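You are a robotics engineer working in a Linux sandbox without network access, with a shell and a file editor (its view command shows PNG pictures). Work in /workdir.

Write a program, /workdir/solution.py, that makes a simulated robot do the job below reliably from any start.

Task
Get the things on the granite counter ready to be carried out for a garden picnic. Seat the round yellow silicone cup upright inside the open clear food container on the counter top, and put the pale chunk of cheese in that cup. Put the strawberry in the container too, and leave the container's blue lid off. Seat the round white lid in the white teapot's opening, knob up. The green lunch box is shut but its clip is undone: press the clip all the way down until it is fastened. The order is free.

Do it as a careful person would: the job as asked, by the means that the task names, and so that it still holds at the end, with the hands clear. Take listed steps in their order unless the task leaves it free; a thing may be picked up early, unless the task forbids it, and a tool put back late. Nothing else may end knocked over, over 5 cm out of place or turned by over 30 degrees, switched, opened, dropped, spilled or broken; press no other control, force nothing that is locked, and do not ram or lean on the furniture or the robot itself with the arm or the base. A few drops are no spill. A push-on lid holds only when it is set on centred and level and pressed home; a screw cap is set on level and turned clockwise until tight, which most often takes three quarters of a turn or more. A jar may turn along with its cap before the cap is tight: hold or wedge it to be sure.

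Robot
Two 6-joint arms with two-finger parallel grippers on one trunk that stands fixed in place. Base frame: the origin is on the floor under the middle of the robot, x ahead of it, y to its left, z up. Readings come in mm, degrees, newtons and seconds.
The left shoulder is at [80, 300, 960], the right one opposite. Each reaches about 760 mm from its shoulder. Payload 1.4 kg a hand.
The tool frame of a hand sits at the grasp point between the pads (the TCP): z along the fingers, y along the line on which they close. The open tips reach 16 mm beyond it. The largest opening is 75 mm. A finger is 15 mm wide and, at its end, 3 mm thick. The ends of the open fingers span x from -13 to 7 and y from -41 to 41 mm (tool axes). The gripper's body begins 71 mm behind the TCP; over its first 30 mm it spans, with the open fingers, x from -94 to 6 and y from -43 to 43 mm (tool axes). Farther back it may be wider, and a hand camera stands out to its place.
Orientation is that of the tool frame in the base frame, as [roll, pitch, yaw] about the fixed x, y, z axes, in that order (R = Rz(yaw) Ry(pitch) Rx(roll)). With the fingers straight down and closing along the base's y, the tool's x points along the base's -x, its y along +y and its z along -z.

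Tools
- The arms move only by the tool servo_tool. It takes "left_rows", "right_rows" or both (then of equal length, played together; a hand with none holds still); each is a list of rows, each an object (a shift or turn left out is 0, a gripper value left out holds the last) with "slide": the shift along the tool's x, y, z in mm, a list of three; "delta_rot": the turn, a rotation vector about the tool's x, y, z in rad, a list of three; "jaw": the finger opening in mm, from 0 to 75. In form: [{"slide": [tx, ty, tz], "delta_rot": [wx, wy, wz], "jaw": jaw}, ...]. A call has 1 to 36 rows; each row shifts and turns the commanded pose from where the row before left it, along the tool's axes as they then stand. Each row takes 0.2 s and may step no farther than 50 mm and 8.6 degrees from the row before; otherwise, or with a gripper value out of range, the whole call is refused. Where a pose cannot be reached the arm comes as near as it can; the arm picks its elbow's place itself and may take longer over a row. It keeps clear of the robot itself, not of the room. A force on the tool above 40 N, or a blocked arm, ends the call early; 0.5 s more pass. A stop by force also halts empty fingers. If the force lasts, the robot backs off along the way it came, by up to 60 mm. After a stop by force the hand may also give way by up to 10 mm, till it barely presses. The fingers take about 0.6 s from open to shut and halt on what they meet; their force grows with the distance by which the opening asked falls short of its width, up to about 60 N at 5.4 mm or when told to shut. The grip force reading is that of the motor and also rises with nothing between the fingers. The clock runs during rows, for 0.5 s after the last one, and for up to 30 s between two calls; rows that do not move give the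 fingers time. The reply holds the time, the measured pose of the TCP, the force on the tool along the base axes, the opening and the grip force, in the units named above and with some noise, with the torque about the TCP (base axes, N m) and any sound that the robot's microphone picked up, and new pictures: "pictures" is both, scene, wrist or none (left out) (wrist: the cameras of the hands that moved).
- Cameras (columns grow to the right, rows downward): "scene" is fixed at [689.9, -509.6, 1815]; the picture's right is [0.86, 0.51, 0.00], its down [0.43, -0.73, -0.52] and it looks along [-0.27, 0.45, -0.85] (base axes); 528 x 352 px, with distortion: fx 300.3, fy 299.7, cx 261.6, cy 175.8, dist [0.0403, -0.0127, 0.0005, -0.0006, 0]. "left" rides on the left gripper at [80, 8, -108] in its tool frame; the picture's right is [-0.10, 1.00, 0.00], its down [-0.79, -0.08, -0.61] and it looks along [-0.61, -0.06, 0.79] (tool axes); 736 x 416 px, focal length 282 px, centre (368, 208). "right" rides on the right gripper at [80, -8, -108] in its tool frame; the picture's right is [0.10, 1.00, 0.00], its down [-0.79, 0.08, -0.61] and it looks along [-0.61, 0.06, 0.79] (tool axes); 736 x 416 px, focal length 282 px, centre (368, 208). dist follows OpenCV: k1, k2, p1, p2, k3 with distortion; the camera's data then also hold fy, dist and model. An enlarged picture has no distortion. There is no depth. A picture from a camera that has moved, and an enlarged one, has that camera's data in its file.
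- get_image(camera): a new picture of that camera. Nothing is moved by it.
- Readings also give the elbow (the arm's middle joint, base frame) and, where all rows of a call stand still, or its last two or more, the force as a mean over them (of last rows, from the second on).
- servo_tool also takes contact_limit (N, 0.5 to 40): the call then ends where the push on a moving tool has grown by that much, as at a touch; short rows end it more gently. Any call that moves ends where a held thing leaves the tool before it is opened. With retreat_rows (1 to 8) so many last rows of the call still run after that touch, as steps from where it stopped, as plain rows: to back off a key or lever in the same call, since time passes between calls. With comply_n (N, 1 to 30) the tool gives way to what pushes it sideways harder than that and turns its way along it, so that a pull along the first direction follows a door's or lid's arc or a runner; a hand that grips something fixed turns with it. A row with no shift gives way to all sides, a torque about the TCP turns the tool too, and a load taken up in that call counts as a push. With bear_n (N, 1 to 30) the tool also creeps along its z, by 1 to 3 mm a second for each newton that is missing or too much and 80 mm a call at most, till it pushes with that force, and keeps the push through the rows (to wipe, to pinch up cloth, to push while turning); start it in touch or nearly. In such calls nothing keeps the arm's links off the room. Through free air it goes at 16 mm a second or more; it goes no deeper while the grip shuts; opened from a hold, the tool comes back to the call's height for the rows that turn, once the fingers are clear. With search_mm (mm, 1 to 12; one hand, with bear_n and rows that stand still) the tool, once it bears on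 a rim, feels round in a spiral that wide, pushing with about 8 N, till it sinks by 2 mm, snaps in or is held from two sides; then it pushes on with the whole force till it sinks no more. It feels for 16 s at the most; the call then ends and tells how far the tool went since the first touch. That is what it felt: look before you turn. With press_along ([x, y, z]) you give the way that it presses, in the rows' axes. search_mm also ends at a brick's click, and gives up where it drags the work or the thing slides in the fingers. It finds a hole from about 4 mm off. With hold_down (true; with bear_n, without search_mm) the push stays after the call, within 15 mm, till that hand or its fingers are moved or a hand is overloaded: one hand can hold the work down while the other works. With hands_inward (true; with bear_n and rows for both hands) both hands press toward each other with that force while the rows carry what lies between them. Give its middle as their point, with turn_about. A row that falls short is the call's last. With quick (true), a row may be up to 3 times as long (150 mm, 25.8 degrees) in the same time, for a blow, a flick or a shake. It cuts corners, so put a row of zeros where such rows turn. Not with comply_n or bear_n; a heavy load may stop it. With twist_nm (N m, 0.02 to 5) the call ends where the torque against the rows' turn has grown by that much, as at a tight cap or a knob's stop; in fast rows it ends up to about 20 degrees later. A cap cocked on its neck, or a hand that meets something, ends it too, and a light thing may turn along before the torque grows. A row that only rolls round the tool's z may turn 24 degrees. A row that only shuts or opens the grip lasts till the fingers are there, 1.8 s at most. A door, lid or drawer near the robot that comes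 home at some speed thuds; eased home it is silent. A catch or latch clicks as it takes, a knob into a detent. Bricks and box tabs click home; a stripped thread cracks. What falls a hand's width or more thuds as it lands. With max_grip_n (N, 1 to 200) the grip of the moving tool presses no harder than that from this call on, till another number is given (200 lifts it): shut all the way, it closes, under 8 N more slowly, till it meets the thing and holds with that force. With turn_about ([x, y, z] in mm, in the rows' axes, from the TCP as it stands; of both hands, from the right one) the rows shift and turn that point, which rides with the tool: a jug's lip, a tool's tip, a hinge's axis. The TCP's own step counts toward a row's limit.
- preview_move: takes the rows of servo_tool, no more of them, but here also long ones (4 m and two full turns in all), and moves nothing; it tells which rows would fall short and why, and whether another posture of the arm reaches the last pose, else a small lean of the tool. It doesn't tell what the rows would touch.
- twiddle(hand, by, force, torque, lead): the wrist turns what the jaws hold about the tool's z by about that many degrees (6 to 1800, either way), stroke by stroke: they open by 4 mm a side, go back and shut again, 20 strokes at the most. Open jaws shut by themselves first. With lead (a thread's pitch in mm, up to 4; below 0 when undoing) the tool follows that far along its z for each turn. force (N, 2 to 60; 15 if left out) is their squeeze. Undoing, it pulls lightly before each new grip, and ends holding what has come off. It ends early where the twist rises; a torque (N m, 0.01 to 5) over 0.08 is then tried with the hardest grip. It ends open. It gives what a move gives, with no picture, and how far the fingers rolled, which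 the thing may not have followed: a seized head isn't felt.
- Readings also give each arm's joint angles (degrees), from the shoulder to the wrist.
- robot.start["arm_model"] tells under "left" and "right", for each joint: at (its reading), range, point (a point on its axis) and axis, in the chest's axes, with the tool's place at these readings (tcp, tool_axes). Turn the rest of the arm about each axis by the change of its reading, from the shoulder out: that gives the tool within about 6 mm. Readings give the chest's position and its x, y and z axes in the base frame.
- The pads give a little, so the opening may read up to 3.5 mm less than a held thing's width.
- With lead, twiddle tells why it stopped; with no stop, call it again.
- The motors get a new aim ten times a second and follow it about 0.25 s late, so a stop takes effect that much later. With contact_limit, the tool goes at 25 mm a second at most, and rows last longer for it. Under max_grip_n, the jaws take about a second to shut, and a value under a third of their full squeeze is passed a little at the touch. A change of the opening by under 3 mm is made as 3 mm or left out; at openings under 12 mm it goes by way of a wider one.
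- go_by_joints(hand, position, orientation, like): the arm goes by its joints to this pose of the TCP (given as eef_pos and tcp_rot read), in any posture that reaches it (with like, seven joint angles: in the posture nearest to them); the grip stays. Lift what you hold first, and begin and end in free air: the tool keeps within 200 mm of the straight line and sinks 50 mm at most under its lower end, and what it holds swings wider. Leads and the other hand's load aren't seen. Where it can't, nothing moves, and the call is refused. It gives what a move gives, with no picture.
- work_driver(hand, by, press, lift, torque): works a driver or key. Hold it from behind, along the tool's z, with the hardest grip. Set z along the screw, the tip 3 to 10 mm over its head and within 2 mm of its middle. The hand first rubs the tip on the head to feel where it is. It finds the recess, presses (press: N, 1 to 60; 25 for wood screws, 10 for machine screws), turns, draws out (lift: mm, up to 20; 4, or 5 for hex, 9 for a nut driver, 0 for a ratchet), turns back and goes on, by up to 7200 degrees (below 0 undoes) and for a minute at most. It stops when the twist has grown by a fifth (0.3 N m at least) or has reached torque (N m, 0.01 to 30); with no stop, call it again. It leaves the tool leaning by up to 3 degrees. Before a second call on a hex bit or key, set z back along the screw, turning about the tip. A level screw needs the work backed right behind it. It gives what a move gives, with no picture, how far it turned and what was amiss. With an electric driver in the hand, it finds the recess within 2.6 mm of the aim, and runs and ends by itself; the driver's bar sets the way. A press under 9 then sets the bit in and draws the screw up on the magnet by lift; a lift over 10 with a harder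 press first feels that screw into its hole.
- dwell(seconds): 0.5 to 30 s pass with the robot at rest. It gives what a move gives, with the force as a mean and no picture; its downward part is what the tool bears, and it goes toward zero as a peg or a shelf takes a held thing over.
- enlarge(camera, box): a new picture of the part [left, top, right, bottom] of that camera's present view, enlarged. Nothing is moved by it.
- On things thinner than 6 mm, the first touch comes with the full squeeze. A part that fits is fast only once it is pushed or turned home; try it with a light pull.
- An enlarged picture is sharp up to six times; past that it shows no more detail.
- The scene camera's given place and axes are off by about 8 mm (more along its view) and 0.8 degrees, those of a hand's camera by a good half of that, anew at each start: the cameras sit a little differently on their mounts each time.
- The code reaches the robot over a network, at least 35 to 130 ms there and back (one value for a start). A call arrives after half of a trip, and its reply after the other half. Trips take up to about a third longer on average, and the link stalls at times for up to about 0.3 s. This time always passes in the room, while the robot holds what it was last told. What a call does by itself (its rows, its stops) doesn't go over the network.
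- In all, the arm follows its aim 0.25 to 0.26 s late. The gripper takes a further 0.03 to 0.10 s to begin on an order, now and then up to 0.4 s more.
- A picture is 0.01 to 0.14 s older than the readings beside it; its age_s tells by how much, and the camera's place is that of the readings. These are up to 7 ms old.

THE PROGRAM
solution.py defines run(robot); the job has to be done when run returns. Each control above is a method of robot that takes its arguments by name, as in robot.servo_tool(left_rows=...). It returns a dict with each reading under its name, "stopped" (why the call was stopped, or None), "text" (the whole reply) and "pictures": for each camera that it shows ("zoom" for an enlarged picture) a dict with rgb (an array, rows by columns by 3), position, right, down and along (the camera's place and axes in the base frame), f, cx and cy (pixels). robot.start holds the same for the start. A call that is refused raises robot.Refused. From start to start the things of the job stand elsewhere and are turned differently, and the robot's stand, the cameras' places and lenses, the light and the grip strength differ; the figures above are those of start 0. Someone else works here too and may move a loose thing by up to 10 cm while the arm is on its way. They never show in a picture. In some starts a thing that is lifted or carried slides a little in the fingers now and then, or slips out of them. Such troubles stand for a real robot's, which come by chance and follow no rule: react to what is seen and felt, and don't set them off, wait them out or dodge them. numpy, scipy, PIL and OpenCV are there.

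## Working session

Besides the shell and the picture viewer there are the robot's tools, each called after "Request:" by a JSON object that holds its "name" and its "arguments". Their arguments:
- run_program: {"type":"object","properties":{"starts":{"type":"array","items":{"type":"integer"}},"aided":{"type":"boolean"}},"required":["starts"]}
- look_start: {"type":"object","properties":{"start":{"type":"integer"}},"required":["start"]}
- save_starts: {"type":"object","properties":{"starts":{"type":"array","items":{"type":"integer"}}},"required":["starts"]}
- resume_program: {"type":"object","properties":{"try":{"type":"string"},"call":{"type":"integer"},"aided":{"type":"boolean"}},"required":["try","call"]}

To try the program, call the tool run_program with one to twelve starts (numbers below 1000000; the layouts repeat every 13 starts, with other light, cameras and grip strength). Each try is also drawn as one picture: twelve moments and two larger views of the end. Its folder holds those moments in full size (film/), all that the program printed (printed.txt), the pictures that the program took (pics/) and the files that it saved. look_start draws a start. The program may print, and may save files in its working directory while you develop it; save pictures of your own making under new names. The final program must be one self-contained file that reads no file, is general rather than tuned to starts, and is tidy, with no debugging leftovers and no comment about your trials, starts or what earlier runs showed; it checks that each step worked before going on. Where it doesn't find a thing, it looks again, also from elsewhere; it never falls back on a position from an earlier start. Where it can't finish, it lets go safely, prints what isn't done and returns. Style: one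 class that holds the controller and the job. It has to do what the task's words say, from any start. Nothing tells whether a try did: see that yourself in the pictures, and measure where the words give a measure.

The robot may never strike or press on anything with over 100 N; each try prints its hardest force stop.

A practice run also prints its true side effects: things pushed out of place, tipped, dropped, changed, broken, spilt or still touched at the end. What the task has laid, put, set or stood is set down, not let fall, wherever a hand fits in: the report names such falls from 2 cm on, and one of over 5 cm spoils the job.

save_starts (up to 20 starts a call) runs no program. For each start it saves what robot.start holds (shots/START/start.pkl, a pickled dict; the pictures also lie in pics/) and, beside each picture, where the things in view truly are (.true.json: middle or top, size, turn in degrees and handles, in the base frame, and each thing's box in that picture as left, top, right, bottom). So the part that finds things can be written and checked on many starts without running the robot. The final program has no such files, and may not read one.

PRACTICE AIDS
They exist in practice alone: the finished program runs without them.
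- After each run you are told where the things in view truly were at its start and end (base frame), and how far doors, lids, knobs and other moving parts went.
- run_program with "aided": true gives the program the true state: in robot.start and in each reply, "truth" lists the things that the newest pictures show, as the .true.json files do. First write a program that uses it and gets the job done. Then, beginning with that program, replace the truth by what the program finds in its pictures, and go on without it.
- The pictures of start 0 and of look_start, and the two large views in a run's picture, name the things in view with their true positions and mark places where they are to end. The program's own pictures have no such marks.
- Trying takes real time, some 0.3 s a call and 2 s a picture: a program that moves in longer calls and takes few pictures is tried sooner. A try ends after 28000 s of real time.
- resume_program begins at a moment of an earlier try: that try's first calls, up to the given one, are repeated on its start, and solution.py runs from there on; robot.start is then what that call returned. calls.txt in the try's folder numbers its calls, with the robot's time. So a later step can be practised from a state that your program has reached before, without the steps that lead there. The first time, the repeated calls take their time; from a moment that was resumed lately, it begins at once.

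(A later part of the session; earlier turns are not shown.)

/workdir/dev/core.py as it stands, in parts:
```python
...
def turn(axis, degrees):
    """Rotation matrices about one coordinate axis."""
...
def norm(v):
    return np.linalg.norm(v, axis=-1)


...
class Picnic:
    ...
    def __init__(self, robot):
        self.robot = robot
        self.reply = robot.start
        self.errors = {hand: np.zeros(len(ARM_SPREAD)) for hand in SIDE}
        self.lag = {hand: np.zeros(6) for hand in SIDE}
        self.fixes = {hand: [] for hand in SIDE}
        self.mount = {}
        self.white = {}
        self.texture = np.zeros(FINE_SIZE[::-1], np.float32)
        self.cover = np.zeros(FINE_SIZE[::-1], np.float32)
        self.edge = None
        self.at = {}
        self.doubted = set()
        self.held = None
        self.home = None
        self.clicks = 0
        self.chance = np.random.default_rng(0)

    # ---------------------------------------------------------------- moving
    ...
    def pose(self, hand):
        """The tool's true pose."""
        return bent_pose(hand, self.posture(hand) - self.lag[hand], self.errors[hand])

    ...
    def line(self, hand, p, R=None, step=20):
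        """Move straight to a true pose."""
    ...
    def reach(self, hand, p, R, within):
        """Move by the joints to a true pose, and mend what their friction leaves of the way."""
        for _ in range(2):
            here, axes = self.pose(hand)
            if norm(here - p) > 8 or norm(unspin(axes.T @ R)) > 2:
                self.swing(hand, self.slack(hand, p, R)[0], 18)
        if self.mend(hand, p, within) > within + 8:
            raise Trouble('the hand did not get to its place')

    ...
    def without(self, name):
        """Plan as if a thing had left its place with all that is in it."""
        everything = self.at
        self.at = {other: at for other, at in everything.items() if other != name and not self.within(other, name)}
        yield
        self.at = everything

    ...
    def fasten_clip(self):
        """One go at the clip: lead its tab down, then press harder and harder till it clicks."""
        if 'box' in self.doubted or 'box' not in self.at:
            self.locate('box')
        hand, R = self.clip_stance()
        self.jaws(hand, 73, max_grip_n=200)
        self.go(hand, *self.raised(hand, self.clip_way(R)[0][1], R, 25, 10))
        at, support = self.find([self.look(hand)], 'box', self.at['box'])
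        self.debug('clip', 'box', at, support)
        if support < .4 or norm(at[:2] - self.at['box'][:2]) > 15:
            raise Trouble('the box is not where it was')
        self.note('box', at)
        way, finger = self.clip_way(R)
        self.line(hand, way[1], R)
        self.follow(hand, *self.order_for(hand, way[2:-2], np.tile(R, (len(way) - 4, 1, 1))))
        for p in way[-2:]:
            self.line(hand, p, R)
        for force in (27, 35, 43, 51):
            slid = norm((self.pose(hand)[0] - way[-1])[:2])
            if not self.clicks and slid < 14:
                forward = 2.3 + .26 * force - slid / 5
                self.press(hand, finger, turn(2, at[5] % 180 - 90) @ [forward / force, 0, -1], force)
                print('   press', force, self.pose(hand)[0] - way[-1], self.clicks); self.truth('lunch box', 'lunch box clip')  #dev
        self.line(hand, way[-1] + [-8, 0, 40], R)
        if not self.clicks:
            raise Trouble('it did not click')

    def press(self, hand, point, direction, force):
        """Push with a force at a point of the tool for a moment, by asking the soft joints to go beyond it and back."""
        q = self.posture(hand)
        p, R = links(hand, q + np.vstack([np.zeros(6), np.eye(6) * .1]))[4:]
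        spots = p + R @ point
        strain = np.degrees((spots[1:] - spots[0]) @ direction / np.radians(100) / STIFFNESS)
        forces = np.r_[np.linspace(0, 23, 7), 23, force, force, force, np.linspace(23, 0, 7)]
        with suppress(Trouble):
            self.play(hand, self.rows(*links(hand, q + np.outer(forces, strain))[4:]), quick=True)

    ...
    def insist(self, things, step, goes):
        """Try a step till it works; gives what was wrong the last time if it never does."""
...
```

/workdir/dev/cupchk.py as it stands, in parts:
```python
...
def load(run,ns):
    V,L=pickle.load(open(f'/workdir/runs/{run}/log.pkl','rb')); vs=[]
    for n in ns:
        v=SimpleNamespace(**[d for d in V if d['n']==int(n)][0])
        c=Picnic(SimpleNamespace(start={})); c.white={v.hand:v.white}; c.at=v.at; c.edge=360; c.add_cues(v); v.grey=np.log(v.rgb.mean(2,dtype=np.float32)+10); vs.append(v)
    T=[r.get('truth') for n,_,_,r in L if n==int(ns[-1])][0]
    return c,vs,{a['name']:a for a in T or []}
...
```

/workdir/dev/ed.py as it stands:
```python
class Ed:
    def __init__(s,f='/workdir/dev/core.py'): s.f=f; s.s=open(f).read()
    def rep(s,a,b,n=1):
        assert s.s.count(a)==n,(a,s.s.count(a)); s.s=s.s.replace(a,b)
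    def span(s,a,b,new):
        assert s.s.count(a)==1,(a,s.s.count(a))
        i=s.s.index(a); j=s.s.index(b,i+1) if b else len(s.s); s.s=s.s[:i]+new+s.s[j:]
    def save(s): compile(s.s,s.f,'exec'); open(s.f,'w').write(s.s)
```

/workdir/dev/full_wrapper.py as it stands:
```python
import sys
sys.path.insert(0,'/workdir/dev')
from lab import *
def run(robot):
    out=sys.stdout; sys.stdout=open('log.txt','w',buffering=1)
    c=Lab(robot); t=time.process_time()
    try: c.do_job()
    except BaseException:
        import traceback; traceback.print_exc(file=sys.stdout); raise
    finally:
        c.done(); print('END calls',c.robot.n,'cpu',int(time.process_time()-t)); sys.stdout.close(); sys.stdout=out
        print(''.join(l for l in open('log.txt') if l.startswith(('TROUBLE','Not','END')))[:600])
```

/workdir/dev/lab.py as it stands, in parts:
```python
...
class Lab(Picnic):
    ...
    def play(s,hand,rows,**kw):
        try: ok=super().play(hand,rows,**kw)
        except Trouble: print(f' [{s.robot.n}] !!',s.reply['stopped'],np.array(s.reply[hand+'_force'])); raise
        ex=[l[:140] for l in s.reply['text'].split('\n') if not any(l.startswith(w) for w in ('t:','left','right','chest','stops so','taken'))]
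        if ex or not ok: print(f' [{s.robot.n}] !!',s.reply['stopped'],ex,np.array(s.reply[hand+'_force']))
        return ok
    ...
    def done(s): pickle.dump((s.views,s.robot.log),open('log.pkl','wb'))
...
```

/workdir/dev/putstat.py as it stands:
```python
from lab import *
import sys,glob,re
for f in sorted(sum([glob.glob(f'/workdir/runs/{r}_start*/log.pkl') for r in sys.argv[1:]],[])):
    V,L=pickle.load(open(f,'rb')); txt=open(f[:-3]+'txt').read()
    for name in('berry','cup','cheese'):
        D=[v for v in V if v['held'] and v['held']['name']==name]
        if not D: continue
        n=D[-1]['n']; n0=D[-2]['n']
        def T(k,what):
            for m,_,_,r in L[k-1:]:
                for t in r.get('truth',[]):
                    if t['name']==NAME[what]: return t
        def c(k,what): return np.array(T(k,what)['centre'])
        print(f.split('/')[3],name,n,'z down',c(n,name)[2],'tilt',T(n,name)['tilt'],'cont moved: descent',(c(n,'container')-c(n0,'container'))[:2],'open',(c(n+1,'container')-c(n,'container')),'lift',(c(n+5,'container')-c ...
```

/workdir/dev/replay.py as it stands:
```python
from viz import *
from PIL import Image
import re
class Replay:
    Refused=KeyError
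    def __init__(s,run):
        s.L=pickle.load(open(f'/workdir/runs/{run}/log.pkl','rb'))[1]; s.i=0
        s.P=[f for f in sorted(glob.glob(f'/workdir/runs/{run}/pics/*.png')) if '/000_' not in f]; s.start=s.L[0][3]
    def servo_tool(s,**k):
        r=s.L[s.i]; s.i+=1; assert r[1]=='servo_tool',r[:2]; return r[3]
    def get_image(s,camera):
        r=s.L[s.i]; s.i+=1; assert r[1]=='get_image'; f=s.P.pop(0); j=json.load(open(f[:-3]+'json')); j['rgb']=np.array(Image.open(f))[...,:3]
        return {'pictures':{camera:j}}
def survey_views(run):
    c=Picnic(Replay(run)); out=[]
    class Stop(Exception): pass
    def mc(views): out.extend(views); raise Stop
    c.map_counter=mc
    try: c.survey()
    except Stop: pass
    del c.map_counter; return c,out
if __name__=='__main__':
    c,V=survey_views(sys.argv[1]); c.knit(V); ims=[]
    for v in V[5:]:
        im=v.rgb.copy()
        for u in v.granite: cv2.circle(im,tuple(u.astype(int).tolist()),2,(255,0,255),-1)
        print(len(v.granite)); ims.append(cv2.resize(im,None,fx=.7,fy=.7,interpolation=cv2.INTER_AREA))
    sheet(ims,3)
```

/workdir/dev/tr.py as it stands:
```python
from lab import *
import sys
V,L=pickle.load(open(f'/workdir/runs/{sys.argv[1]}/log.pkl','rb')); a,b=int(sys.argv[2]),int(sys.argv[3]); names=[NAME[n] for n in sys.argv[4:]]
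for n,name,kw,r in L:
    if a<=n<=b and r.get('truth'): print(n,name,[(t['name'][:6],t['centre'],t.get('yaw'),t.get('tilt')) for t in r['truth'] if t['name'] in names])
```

Request:
{"name": "resume_program", "arguments": {"try": "052_start31", "call": 173, "aided": true}}

```text
start 31: the program ran to its end; ended at 357 s after 23 calls; force stops 1, the hardest at 41 N; side effects: none; picture: runs/054_start31/film.png
truly, at the start (base frame, mm): muffin cup middle [650.0, 190.0, 930.0], turned 46.0 degrees; food container middle [616.0, 47.0, 943.0], turned -161.0 degrees; parmesan chunk middle [454.0, 131.0, 927.0], turned -176.0 degrees; strawberry middle [453.0, 232.0, 928.0], turned -64.0 degrees; teapot lid middle [507.0, -127.0, 934.0], turned -154.0 degrees; teapot middle [650.0, -166.0, 973.0], turned -90.0 degrees; lunch box clip middle [539.0, 370.0, 976.0], turned to 90.0 degrees (shut 0.0, open 90.0); dishwasher start button middle [426.0, -325.0, 835.0], slid to -0.0 (shut 0.0, open 3.0); lunch box middle [626.0, 370.0, 936.0], turned -90.0 degrees; lunch box lid middle [627.0, 372.0, 982.0], turned to -0.0 degrees (shut 0.0, open 105.0); narrow cabinet drawer middle [631.0, 387.0, 775.0], slid to 0.0 (shut 0.0, open 400.0)
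truly, at the end (base frame, mm): muffin cup middle [641.0, 55.0, 934.0], turned -4.0 degrees; food container middle [616.0, 47.0, 943.0], turned -161.0 degrees; parmesan chunk middle [640.0, 55.0, 951.0], turned 145.0 degrees; strawberry middle [602.0, 31.0, 932.0], turned -143.0 degrees; teapot lid middle [653.0, -169.0, 1043.0], turned -154.0 degrees; teapot middle [650.0, -167.0, 973.0], turned -90.0 degrees; lunch box clip middle [564.0, 372.0, 949.0], turned to -0.0 degrees (shut 0.0, open 90.0); lunch box lid middle [641.0, 373.0, 982.0], turned to -0.0 degrees (shut 0.0, open 105.0); lunch box middle [640.0, 371.0, 936.0], turned -91.0 degrees; narrow cabinet drawer middle [631.0, 387.0, 775.0], slid to 0.0 (shut 0.0, open 400.0); dishwasher start button middle [426.0, -325.0, 835.0], slid to -0.0 (shut 0.0, open 3.0); lid middle [770.0, 60.0, 919.0], turned -90.0 degrees; cutting board middle [948.0, 410.0, 986.0], turned -90.0 degrees; toaster cancel button middle [666.0, 799.0, 961.0], slid to -0.0 (shut 0.0, open 3.0); wooden stove cover middle [982.0, 420.0, 1082.0], turned -90.0 degrees
truly, parts that move: lunch box clip turns from 0 (shut) to 90 (open) degrees: 90 at the start, 0 to 90 on the way, -0 at the end; dishwasher start button slides from 0 (shut) to 3 (open) mm: -0 at the start, -0 to -0 on the way, -0 at the end; lunch box lid turns from 0 (shut) to 105 (open) degrees: -0 at the start, -0 to -0 on the way, -0 at the end; narrow cabinet drawer slides from 0 (shut) to 400 (open) mm: 0 at the start, 0 to 0 on the way, 0 at the end; toaster cancel button slides from 0 (shut) to 3 (open) mm: -0 at the start, -0 to -0 on the way, -0 at the end
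 [176] look left 210 moved [-0.2  0.5  0.4] at [ 549.6  371.5 1071.5] tilt 40
   clip box [629.5 368.3 950.6] [ 0.   0.  89.9] d [0.2 0.1 0. ] sup 0.61 TRUE [626. 370. 936.] -90.0 0
   press 27 [0.4 0.7 1.1] 0
   truth lunch box clip [550.0, 370.0, 950.0]   7.0
   truth lunch box [628.0, 370.0, 936.0] -90.0 0 
 [182] !! stopped in row 11 (left hand): the arm was blocked (hand on something outside); the commanded pose is now the measured one [-4.4 -1.1  3.2]
   press 35 [2.5 0.8 0.6] 0
   truth lunch box clip [553.0, 370.0, 950.0]   7.0
   truth lunch box [631.0, 370.0, 936.0] -90.0 0 
 [183] !! stopped in row 9 (left hand): the force on the tool passed its limit at 41 N (the readings are from after the stop); the commanded pose is now the measured one [-6.7 -1.4  0.9]
   press 43 [9.6 0.7 0.4] 0
   truth lunch box clip [561.0, 372.0, 950.0]   2.9
   truth lunch box [638.0, 371.0, 936.0] -91.0 0 
TROUBLE row 8 steps farther than a row can; nothing moved
 [186] !! None ['heard: click'] [ 1.2  0.3 -1.8]
 [188] look left 190 moved [ 0.4 -0.   0.2] at [ 538.1  353.4 1072.8] tilt 35
   locate box [641.1 368.7 950.6] [ 0.  0. 89.] d [11.7  0.3  0. ] sup 0.71 TRUE [638. 371. 936.] -91.0 0
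 [191] look left 166 moved [-0.2  0.   0.4] at [ 561.   363.  1064.8] tilt 39
   clip box [640.8 368.9 950.6] [ 0.   0.  89.2] d [-0.3  0.2  0. ] sup 0.67 TRUE [638. 371. 936.] -91.0 0
None
```

```bash
cd /workdir/dev; python3 - <<'E'
from lab import *
for run,a,b in(('054_start31',180,188),('052_start31',206,212),('052_start29',168,175)):
    V,L=pickle.load(open(f'/workdir/runs/{run}/log.pkl','rb'))
    print(run)
    for n,name,kw,r in L:
        if a<=n<=b: print(n,name,len(kw.get('left_rows',[])),r['t'] if 't' in r else '',r.get('left_eef_pos'),[(t.get('now'),t['centre']) for t in r.get('truth',[]) if t['name'] in('lunch box clip',)],'click' in r['text'],[l[:200] for l in r['text'].split('\n') if 'stop' in l or 'back' in l])
E
```

```text
054_start31
180 servo_tool 1 327.9 [566.8, 366.8, 985.6] [(7.1, [548.0, 370.0, 950.0])] False []
181 servo_tool 17 331.8 [568.0, 366.9, 984.8] [(7.0, [550.0, 370.0, 950.0])] False []
182 servo_tool 17 334.5 [570.1, 367.0, 985.1] [(7.0, [553.0, 370.0, 950.0])] False ['stops so far: 1', 'stopped in row 11 (left hand): the arm was blocked (hand on something outside); the commanded pose is now the measured one']
183 servo_tool 17 336.8 [577.0, 368.2, 984.6] [(2.9, [561.0, 372.0, 950.0])] False ['stops so far: 2, the hardest at 41 N', 'stopped in row 9 (left hand): the force on the tool passed its limit at 41 N (the readings are from after the stop); the commanded pose is now the measured one']
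185 servo_tool 2 337.8 [571.9, 366.6, 986.2] [(2.9, [561.0, 372.0, 950.0])] False ['stops so far: 2, the hardest at 41 N']
186 servo_tool 2 338.8 [566.5, 365.6, 1000.0] [(0.0, [562.0, 372.0, 949.0])] True ['stops so far: 2, the hardest at 41 N']
187 servo_tool 9 341.3 [538.9, 350.4, 1079.1] [(0.0, [562.0, 372.0, 949.0])] False ['stops so far: 2, the hardest at 41 N']
188 get_image 0  None [(0.0, [562.0, 372.0, 949.0])] False []
052_start31
206 servo_tool 1 379.0 [575.9, 367.5, 984.9] [(7.2, [561.0, 371.0, 950.0])] False ['stops so far: 2']
207 servo_tool 1 379.7 [578.3, 367.8, 984.3] [(7.1, [562.0, 371.0, 950.0])] False ['stops so far: 2']
208 servo_tool 17 383.6 [580.3, 368.4, 984.0] [(7.0, [564.0, 371.0, 950.0])] False ['stops so far: 2']
209 servo_tool 17 386.3 [584.5, 368.4, 984.0] [(7.2, [569.0, 372.0, 950.0])] False ['stops so far: 3', 'stopped in row 11 (left hand): the arm was blocked (hand on something outside); the commanded pose is now the measured one']
210 servo_tool 17 388.8 [590.2, 369.5, 983.4] [(1.0, [577.0, 372.0, 949.0])] False ['stops so far: 4', 'stopped in row 10 (left hand): the arm was blocked (hand on something outside); the commanded pose is now the measured one']
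211 servo_tool 4 390.2 [562.9, 365.4, 998.8] [(0.0, [577.0, 372.0, 949.0])] True ['stops so far: 4']
212 servo_tool 16 394.0 [345.9, 400.9, 1104.1] [(0.0, [577.0, 372.0, 949.0])] False ['stops so far: 4']
052_start29
168 servo_tool 9 316.2 [609.2, 367.5, 1011.0] [(34.2, [593.0, 360.0, 957.0])] False []
169 servo_tool 1 317.0 [615.4, 367.3, 997.6] [(7.1, [600.0, 360.0, 950.0])] False []
170 servo_tool 1 317.9 [619.8, 367.8, 997.4] [(7.0, [605.0, 360.0, 950.0])] False []
171 servo_tool 17 322.1 [622.8, 367.6, 997.6] [(7.1, [608.0, 361.0, 950.0])] False []
172 servo_tool 17 324.8 [625.5, 368.7, 996.7] [(7.1, [611.0, 361.0, 950.0])] False ['stops so far: 1', 'stopped in row 11 (left hand): the arm was blocked (hand on something outside); the commanded pose is now the measured one']
173 servo_tool 17 327.3 [632.4, 369.0, 996.6] [(-0.0, [620.0, 361.0, 949.0])] True ['stops so far: 2', 'stopped in row 10 (left hand): the arm was blocked (hand on something outside); the commanded pose is now the measured one']
174 servo_tool 4 328.8 [604.2, 365.3, 1006.2] [(0.0, [619.0, 361.0, 949.0])] False ['stops so far: 2']
175 servo_tool 16 332.7 [345.5, 403.7, 1103.6] [(0.0, [619.0, 361.0, 949.0])] False ['stops so far: 2']
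```

```bash
cd /workdir/dev; cat > e10.py <<'E'
from ed import *
e=Ed()
e.span("        for force in (27, 35, 43, 51):","        self.line(hand, way[-1] + [-8, 0, 40], R)","""        for _ in range(2):
            if not self.clicks and norm(self.pose(hand)[0] - way[-1]) < 14:
                self.press(hand, finger, turn(2, at[5] % 180 - 90) @ [.26 + 2.2 / self.firmness, 0, -1], self.firmness)
                print('   press', self.firmness, self.pose(hand)[0] - way[-1], self.clicks)  #dev
                self.firmness = min(self.firmness + 7.5, 50)
""")
e.rep("        self.line(hand, way[-1] + [-8, 0, 40], R)\n","        self.line(hand, self.pose(hand)[0] + [-12, 0, 45], R)\n        self.play(hand, [{}] * 2)\n")
e.rep("np.r_[np.linspace(0, 23, 7), 23, force, force, force, np.linspace(23, 0, 7)]","np.r_[np.linspace(0, 23, 7), 23, min(force, 40), force, force, min(force, 36), np.linspace(23, 0, 7)]")
e.rep('''then press harder and harder till it clicks."""
''','''then press, harder each time, and listen for the click."""
        if self.clicks:
            return
''')
e.rep("        self.clicks = 0\n        self.chance","        self.clicks = 0\n        self.firmness = 27\n        self.chance")
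e.save()
E
python3 e10.py; cat > /workdir/solution.py <<'E'
import sys
sys.path.insert(0,'/workdir/dev')
from lab import *
def run(robot):
    c=Lab(robot,'/workdir/runs/052_start31/cheese.pkl')
    print(c.insist(('box',),c.fasten_clip,4)); c.done()
E
```

```text
(no output)
```

Request:
{"name": "resume_program", "arguments": {"try": "052_start31", "call": 173, "aided": true}}

```text
start 31: the program ran to its end; ended at 360 s after 24 calls; force stops 1, the hardest at 48 N; side effects: none; picture: runs/055_start31/film.png
truly, at the start (base frame, mm): muffin cup middle [650.0, 190.0, 930.0], turned 46.0 degrees; food container middle [616.0, 47.0, 943.0], turned -161.0 degrees; parmesan chunk middle [454.0, 131.0, 927.0], turned -176.0 degrees; strawberry middle [453.0, 232.0, 928.0], turned -64.0 degrees; teapot lid middle [507.0, -127.0, 934.0], turned -154.0 degrees; teapot middle [650.0, -166.0, 973.0], turned -90.0 degrees; lunch box clip middle [539.0, 370.0, 976.0], turned to 90.0 degrees (shut 0.0, open 90.0); dishwasher start button middle [426.0, -325.0, 835.0], slid to -0.0 (shut 0.0, open 3.0); lunch box middle [626.0, 370.0, 936.0], turned -90.0 degrees; lunch box lid middle [627.0, 372.0, 982.0], turned to -0.0 degrees (shut 0.0, open 105.0); narrow cabinet drawer middle [631.0, 387.0, 775.0], slid to 0.0 (shut 0.0, open 400.0)
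truly, at the end (base frame, mm): muffin cup middle [641.0, 55.0, 934.0], turned -4.0 degrees; food container middle [616.0, 47.0, 943.0], turned -161.0 degrees; parmesan chunk middle [640.0, 55.0, 951.0], turned 145.0 degrees; strawberry middle [602.0, 31.0, 932.0], turned -143.0 degrees; teapot lid middle [653.0, -169.0, 1043.0], turned -154.0 degrees; teapot middle [650.0, -167.0, 973.0], turned -90.0 degrees; lunch box clip middle [566.0, 370.0, 949.0], turned to 0.0 degrees (shut 0.0, open 90.0); lunch box lid middle [643.0, 373.0, 982.0], turned to -0.0 degrees (shut 0.0, open 105.0); lunch box middle [642.0, 371.0, 936.0], turned -90.0 degrees; narrow cabinet drawer middle [631.0, 387.0, 775.0], slid to 0.0 (shut 0.0, open 400.0); dishwasher start button middle [426.0, -325.0, 835.0], slid to -0.0 (shut 0.0, open 3.0); lid middle [770.0, 60.0, 919.0], turned -90.0 degrees; cutting board middle [948.0, 410.0, 986.0], turned -90.0 degrees; toaster cancel button middle [666.0, 799.0, 961.0], slid to -0.0 (shut 0.0, open 3.0); wooden stove cover middle [982.0, 420.0, 1082.0], turned -90.0 degrees
truly, parts that move: lunch box clip turns from 0 (shut) to 90 (open) degrees: 90 at the start, -0 to 90 on the way, 0 at the end; dishwasher start button slides from 0 (shut) to 3 (open) mm: -0 at the start, -0 to -0 on the way, -0 at the end; lunch box lid turns from 0 (shut) to 105 (open) degrees: -0 at the start, -0 to -0 on the way, -0 at the end; narrow cabinet drawer slides from 0 (shut) to 400 (open) mm: 0 at the start, 0 to 0 on the way, 0 at the end; toaster cancel button slides from 0 (shut) to 3 (open) mm: -0 at the start, -0 to -0 on the way, -0 at the end
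 [176] look left 211 moved [-0.2  0.5  0.4] at [ 549.4  371.2 1071.7] tilt 40
   clip box [629.3 368.4 950.6] [ 0.   0.  89.9] d [0.  0.1 0. ] sup 0.61 TRUE [626. 370. 936.] -90.0 0
   press 27 [ 0.8 -1.2  1.1] 0
 [182] !! stopped in row 11 (left hand): the arm was blocked (hand on something outside); the commanded pose is now the measured one [-2.8 -0.2  4.9]
   press 34.5 [ 3.2 -1.4  0.3] 0
TROUBLE it did not click
 [186] look left 180 moved [ 0.3 -0.2 -0.3] at [ 540.7  352.9 1066.6] tilt 35
   locate box [634.5 368.2 950.6] [ 0.   0.  89.6] d [ 5.2 -0.2  0. ] sup 0.71 TRUE [631. 370. 936.] -90.0 0
 [189] look left 170 moved [-0.5  0.1  0.4] at [ 554.6  365.2 1066.8] tilt 39
   clip box [634.4 368.5 950.6] [ 0.   0.  89.9] d [-0.1  0.3  0. ] sup 0.65 TRUE [631. 370. 936.] -90.0 0
 [194] !! stopped in row 10 (left hand): the arm was blocked (hand on something outside); the commanded pose is now the measured one [-6.2 -0.4  2.3]
   press 42.0 [ 5.5 -1.3 -0.6] 0
 [195] !! stopped in row 10 (left hand): the force on the tool passed its limit at 48 N (the readings are from after the stop); the commanded pose is now the measured one [-8.5 -0.1  0.5]
   press 49.5 [ 7.7 -0.2 -2. ] 1
None
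```

```bash
cat > /workdir/solution.py <<'E'
import sys
sys.path.insert(0,'/workdir/dev')
from lab import *
def run(robot):
    c=Lab(robot,'/workdir/runs/052_start38/cheese.pkl')
    print(c.home,c.insist(('container',),c.return_container,3)); c.done()
E
```

```text
(no output)
```

Request:
{"name": "resume_program", "arguments": {"try": "052_start38", "call": 258, "aided": true}}

```text
start 38: the program ran to its end; ended at 530 s after 23 calls; force stops 0; side effects: none; picture: runs/056_start38/film.png
truly, at the start (base frame, mm): muffin cup middle [577.0, 188.0, 930.0], turned 142.0 degrees; food container middle [726.0, -9.0, 943.0], turned -11.0 degrees; parmesan chunk middle [602.0, 15.0, 927.0], turned 77.0 degrees; strawberry middle [629.0, 105.0, 928.0], turned -16.0 degrees; teapot lid middle [570.0, -153.0, 934.0], turned 100.0 degrees; teapot middle [721.0, -330.0, 973.0], turned 4.0 degrees; lunch box clip middle [639.0, 319.0, 976.0], turned to 90.0 degrees (shut 0.0, open 90.0); dishwasher start button middle [526.0, -275.0, 835.0], slid to -0.0 (shut 0.0, open 3.0); lunch box middle [726.0, 319.0, 936.0], turned -90.0 degrees; lunch box lid middle [727.0, 321.0, 982.0], turned to -0.0 degrees (shut 0.0, open 105.0); narrow cabinet drawer middle [731.0, 437.0, 775.0], slid to 0.0 (shut 0.0, open 400.0)
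truly, at the end (base frame, mm): muffin cup middle [699.0, -6.0, 934.0], turned 89.0 degrees; food container middle [706.0, -1.0, 943.0], turned -15.0 degrees; parmesan chunk middle [699.0, -5.0, 942.0], turned 44.0 degrees; strawberry middle [745.0, 7.0, 932.0], turned -41.0 degrees; teapot lid middle [725.0, -332.0, 1043.0], turned 54.0 degrees; teapot middle [721.0, -329.0, 973.0], turned 8.0 degrees; lunch box clip middle [639.0, 319.0, 976.0], turned to 90.0 degrees (shut 0.0, open 90.0); lid middle [870.0, 9.0, 919.0], turned -90.0 degrees; lunch box lid middle [727.0, 321.0, 982.0], turned to -0.0 degrees (shut 0.0, open 105.0); lunch box middle [726.0, 319.0, 936.0], turned -90.0 degrees; dishwasher start button middle [526.0, -275.0, 835.0], slid to -0.0 (shut 0.0, open 3.0)
truly, parts that move: lunch box clip turns from 0 (shut) to 90 (open) degrees: 90 at the start, 90 to 90 on the way, 90 at the end; dishwasher start button slides from 0 (shut) to 3 (open) mm: -0 at the start, -0 to -0 on the way, -0 at the end; lunch box lid turns from 0 (shut) to 105 (open) degrees: -0 at the start, -0 to -0 on the way, -0 at the end; narrow cabinet drawer slides from 0 (shut) to 400 (open) mm: 0 at the start, 0 to 0 on the way, 0 at the end; garbage disposal switch turns from -24 (shut) to 24 (open) degrees: -24 at the start, -24 to -24 on the way, -24 at the end
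slide namespace(risk=np.float64(3.5557808333193535), hand='left', pinch=np.int64(204), yaw=np.float64(-178.9508908036966), goal=array([ 716.3,    0.8,  916. ,    0. ,    0. , -189.8]))
 [261] look left 351 moved [ 0.2 -0.2 -0.3] at [ 483.5  -61.3 1040.6] tilt 44
   take container [ 579.  -125.   942.8] [   0.     0.  -179.8] d [0.9 0.6 0. ] sup 0.78 fill 0.85 TRUE [ 577. -125.  943.] 1.0 0
 [265] look left 260 moved [-0.4 -0.5  0.1] at [552.2 -74.4 992.9] tilt 62
   take container [ 578.1 -124.6  942.8] [   0.     0.  -181.1] d [-0.9  0.4  0. ] sup 0.69 fill 0.98 TRUE [ 577. -125.  943.] 1.0 0
 [270] look left 173 moved [0.1 0.4 0.1] at [554.3 -73.7 967. ] tilt 60
   take container [ 579.7 -126.2  942.8] [   0.     0.  -178.9] d [ 1.6 -1.6  0. ] sup 0.59 fill 0.85 TRUE [ 577. -125.  943.] 1.0 0
   shut container gap 3.5 21.6 TRUE [ 572. -127.  944.] -4.0 2
 [281] look left 266 moved [-0.3 -0.6 -0.1] at [ 631.3   30.4 1052.1] tilt 44
   locate container [708.5  -0.6 942.8] [  0.    0.  164.4] d [-7.  -1.4  0. ] sup 0.81 TRUE [706.  -1. 943.] -15.0 0
[ 728.5   -9.2  914.     0.     0.  -192.3] None
```

```bash
cd /workdir; cp dev/full_wrapper.py solution.py
```

```text
(no output)
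```

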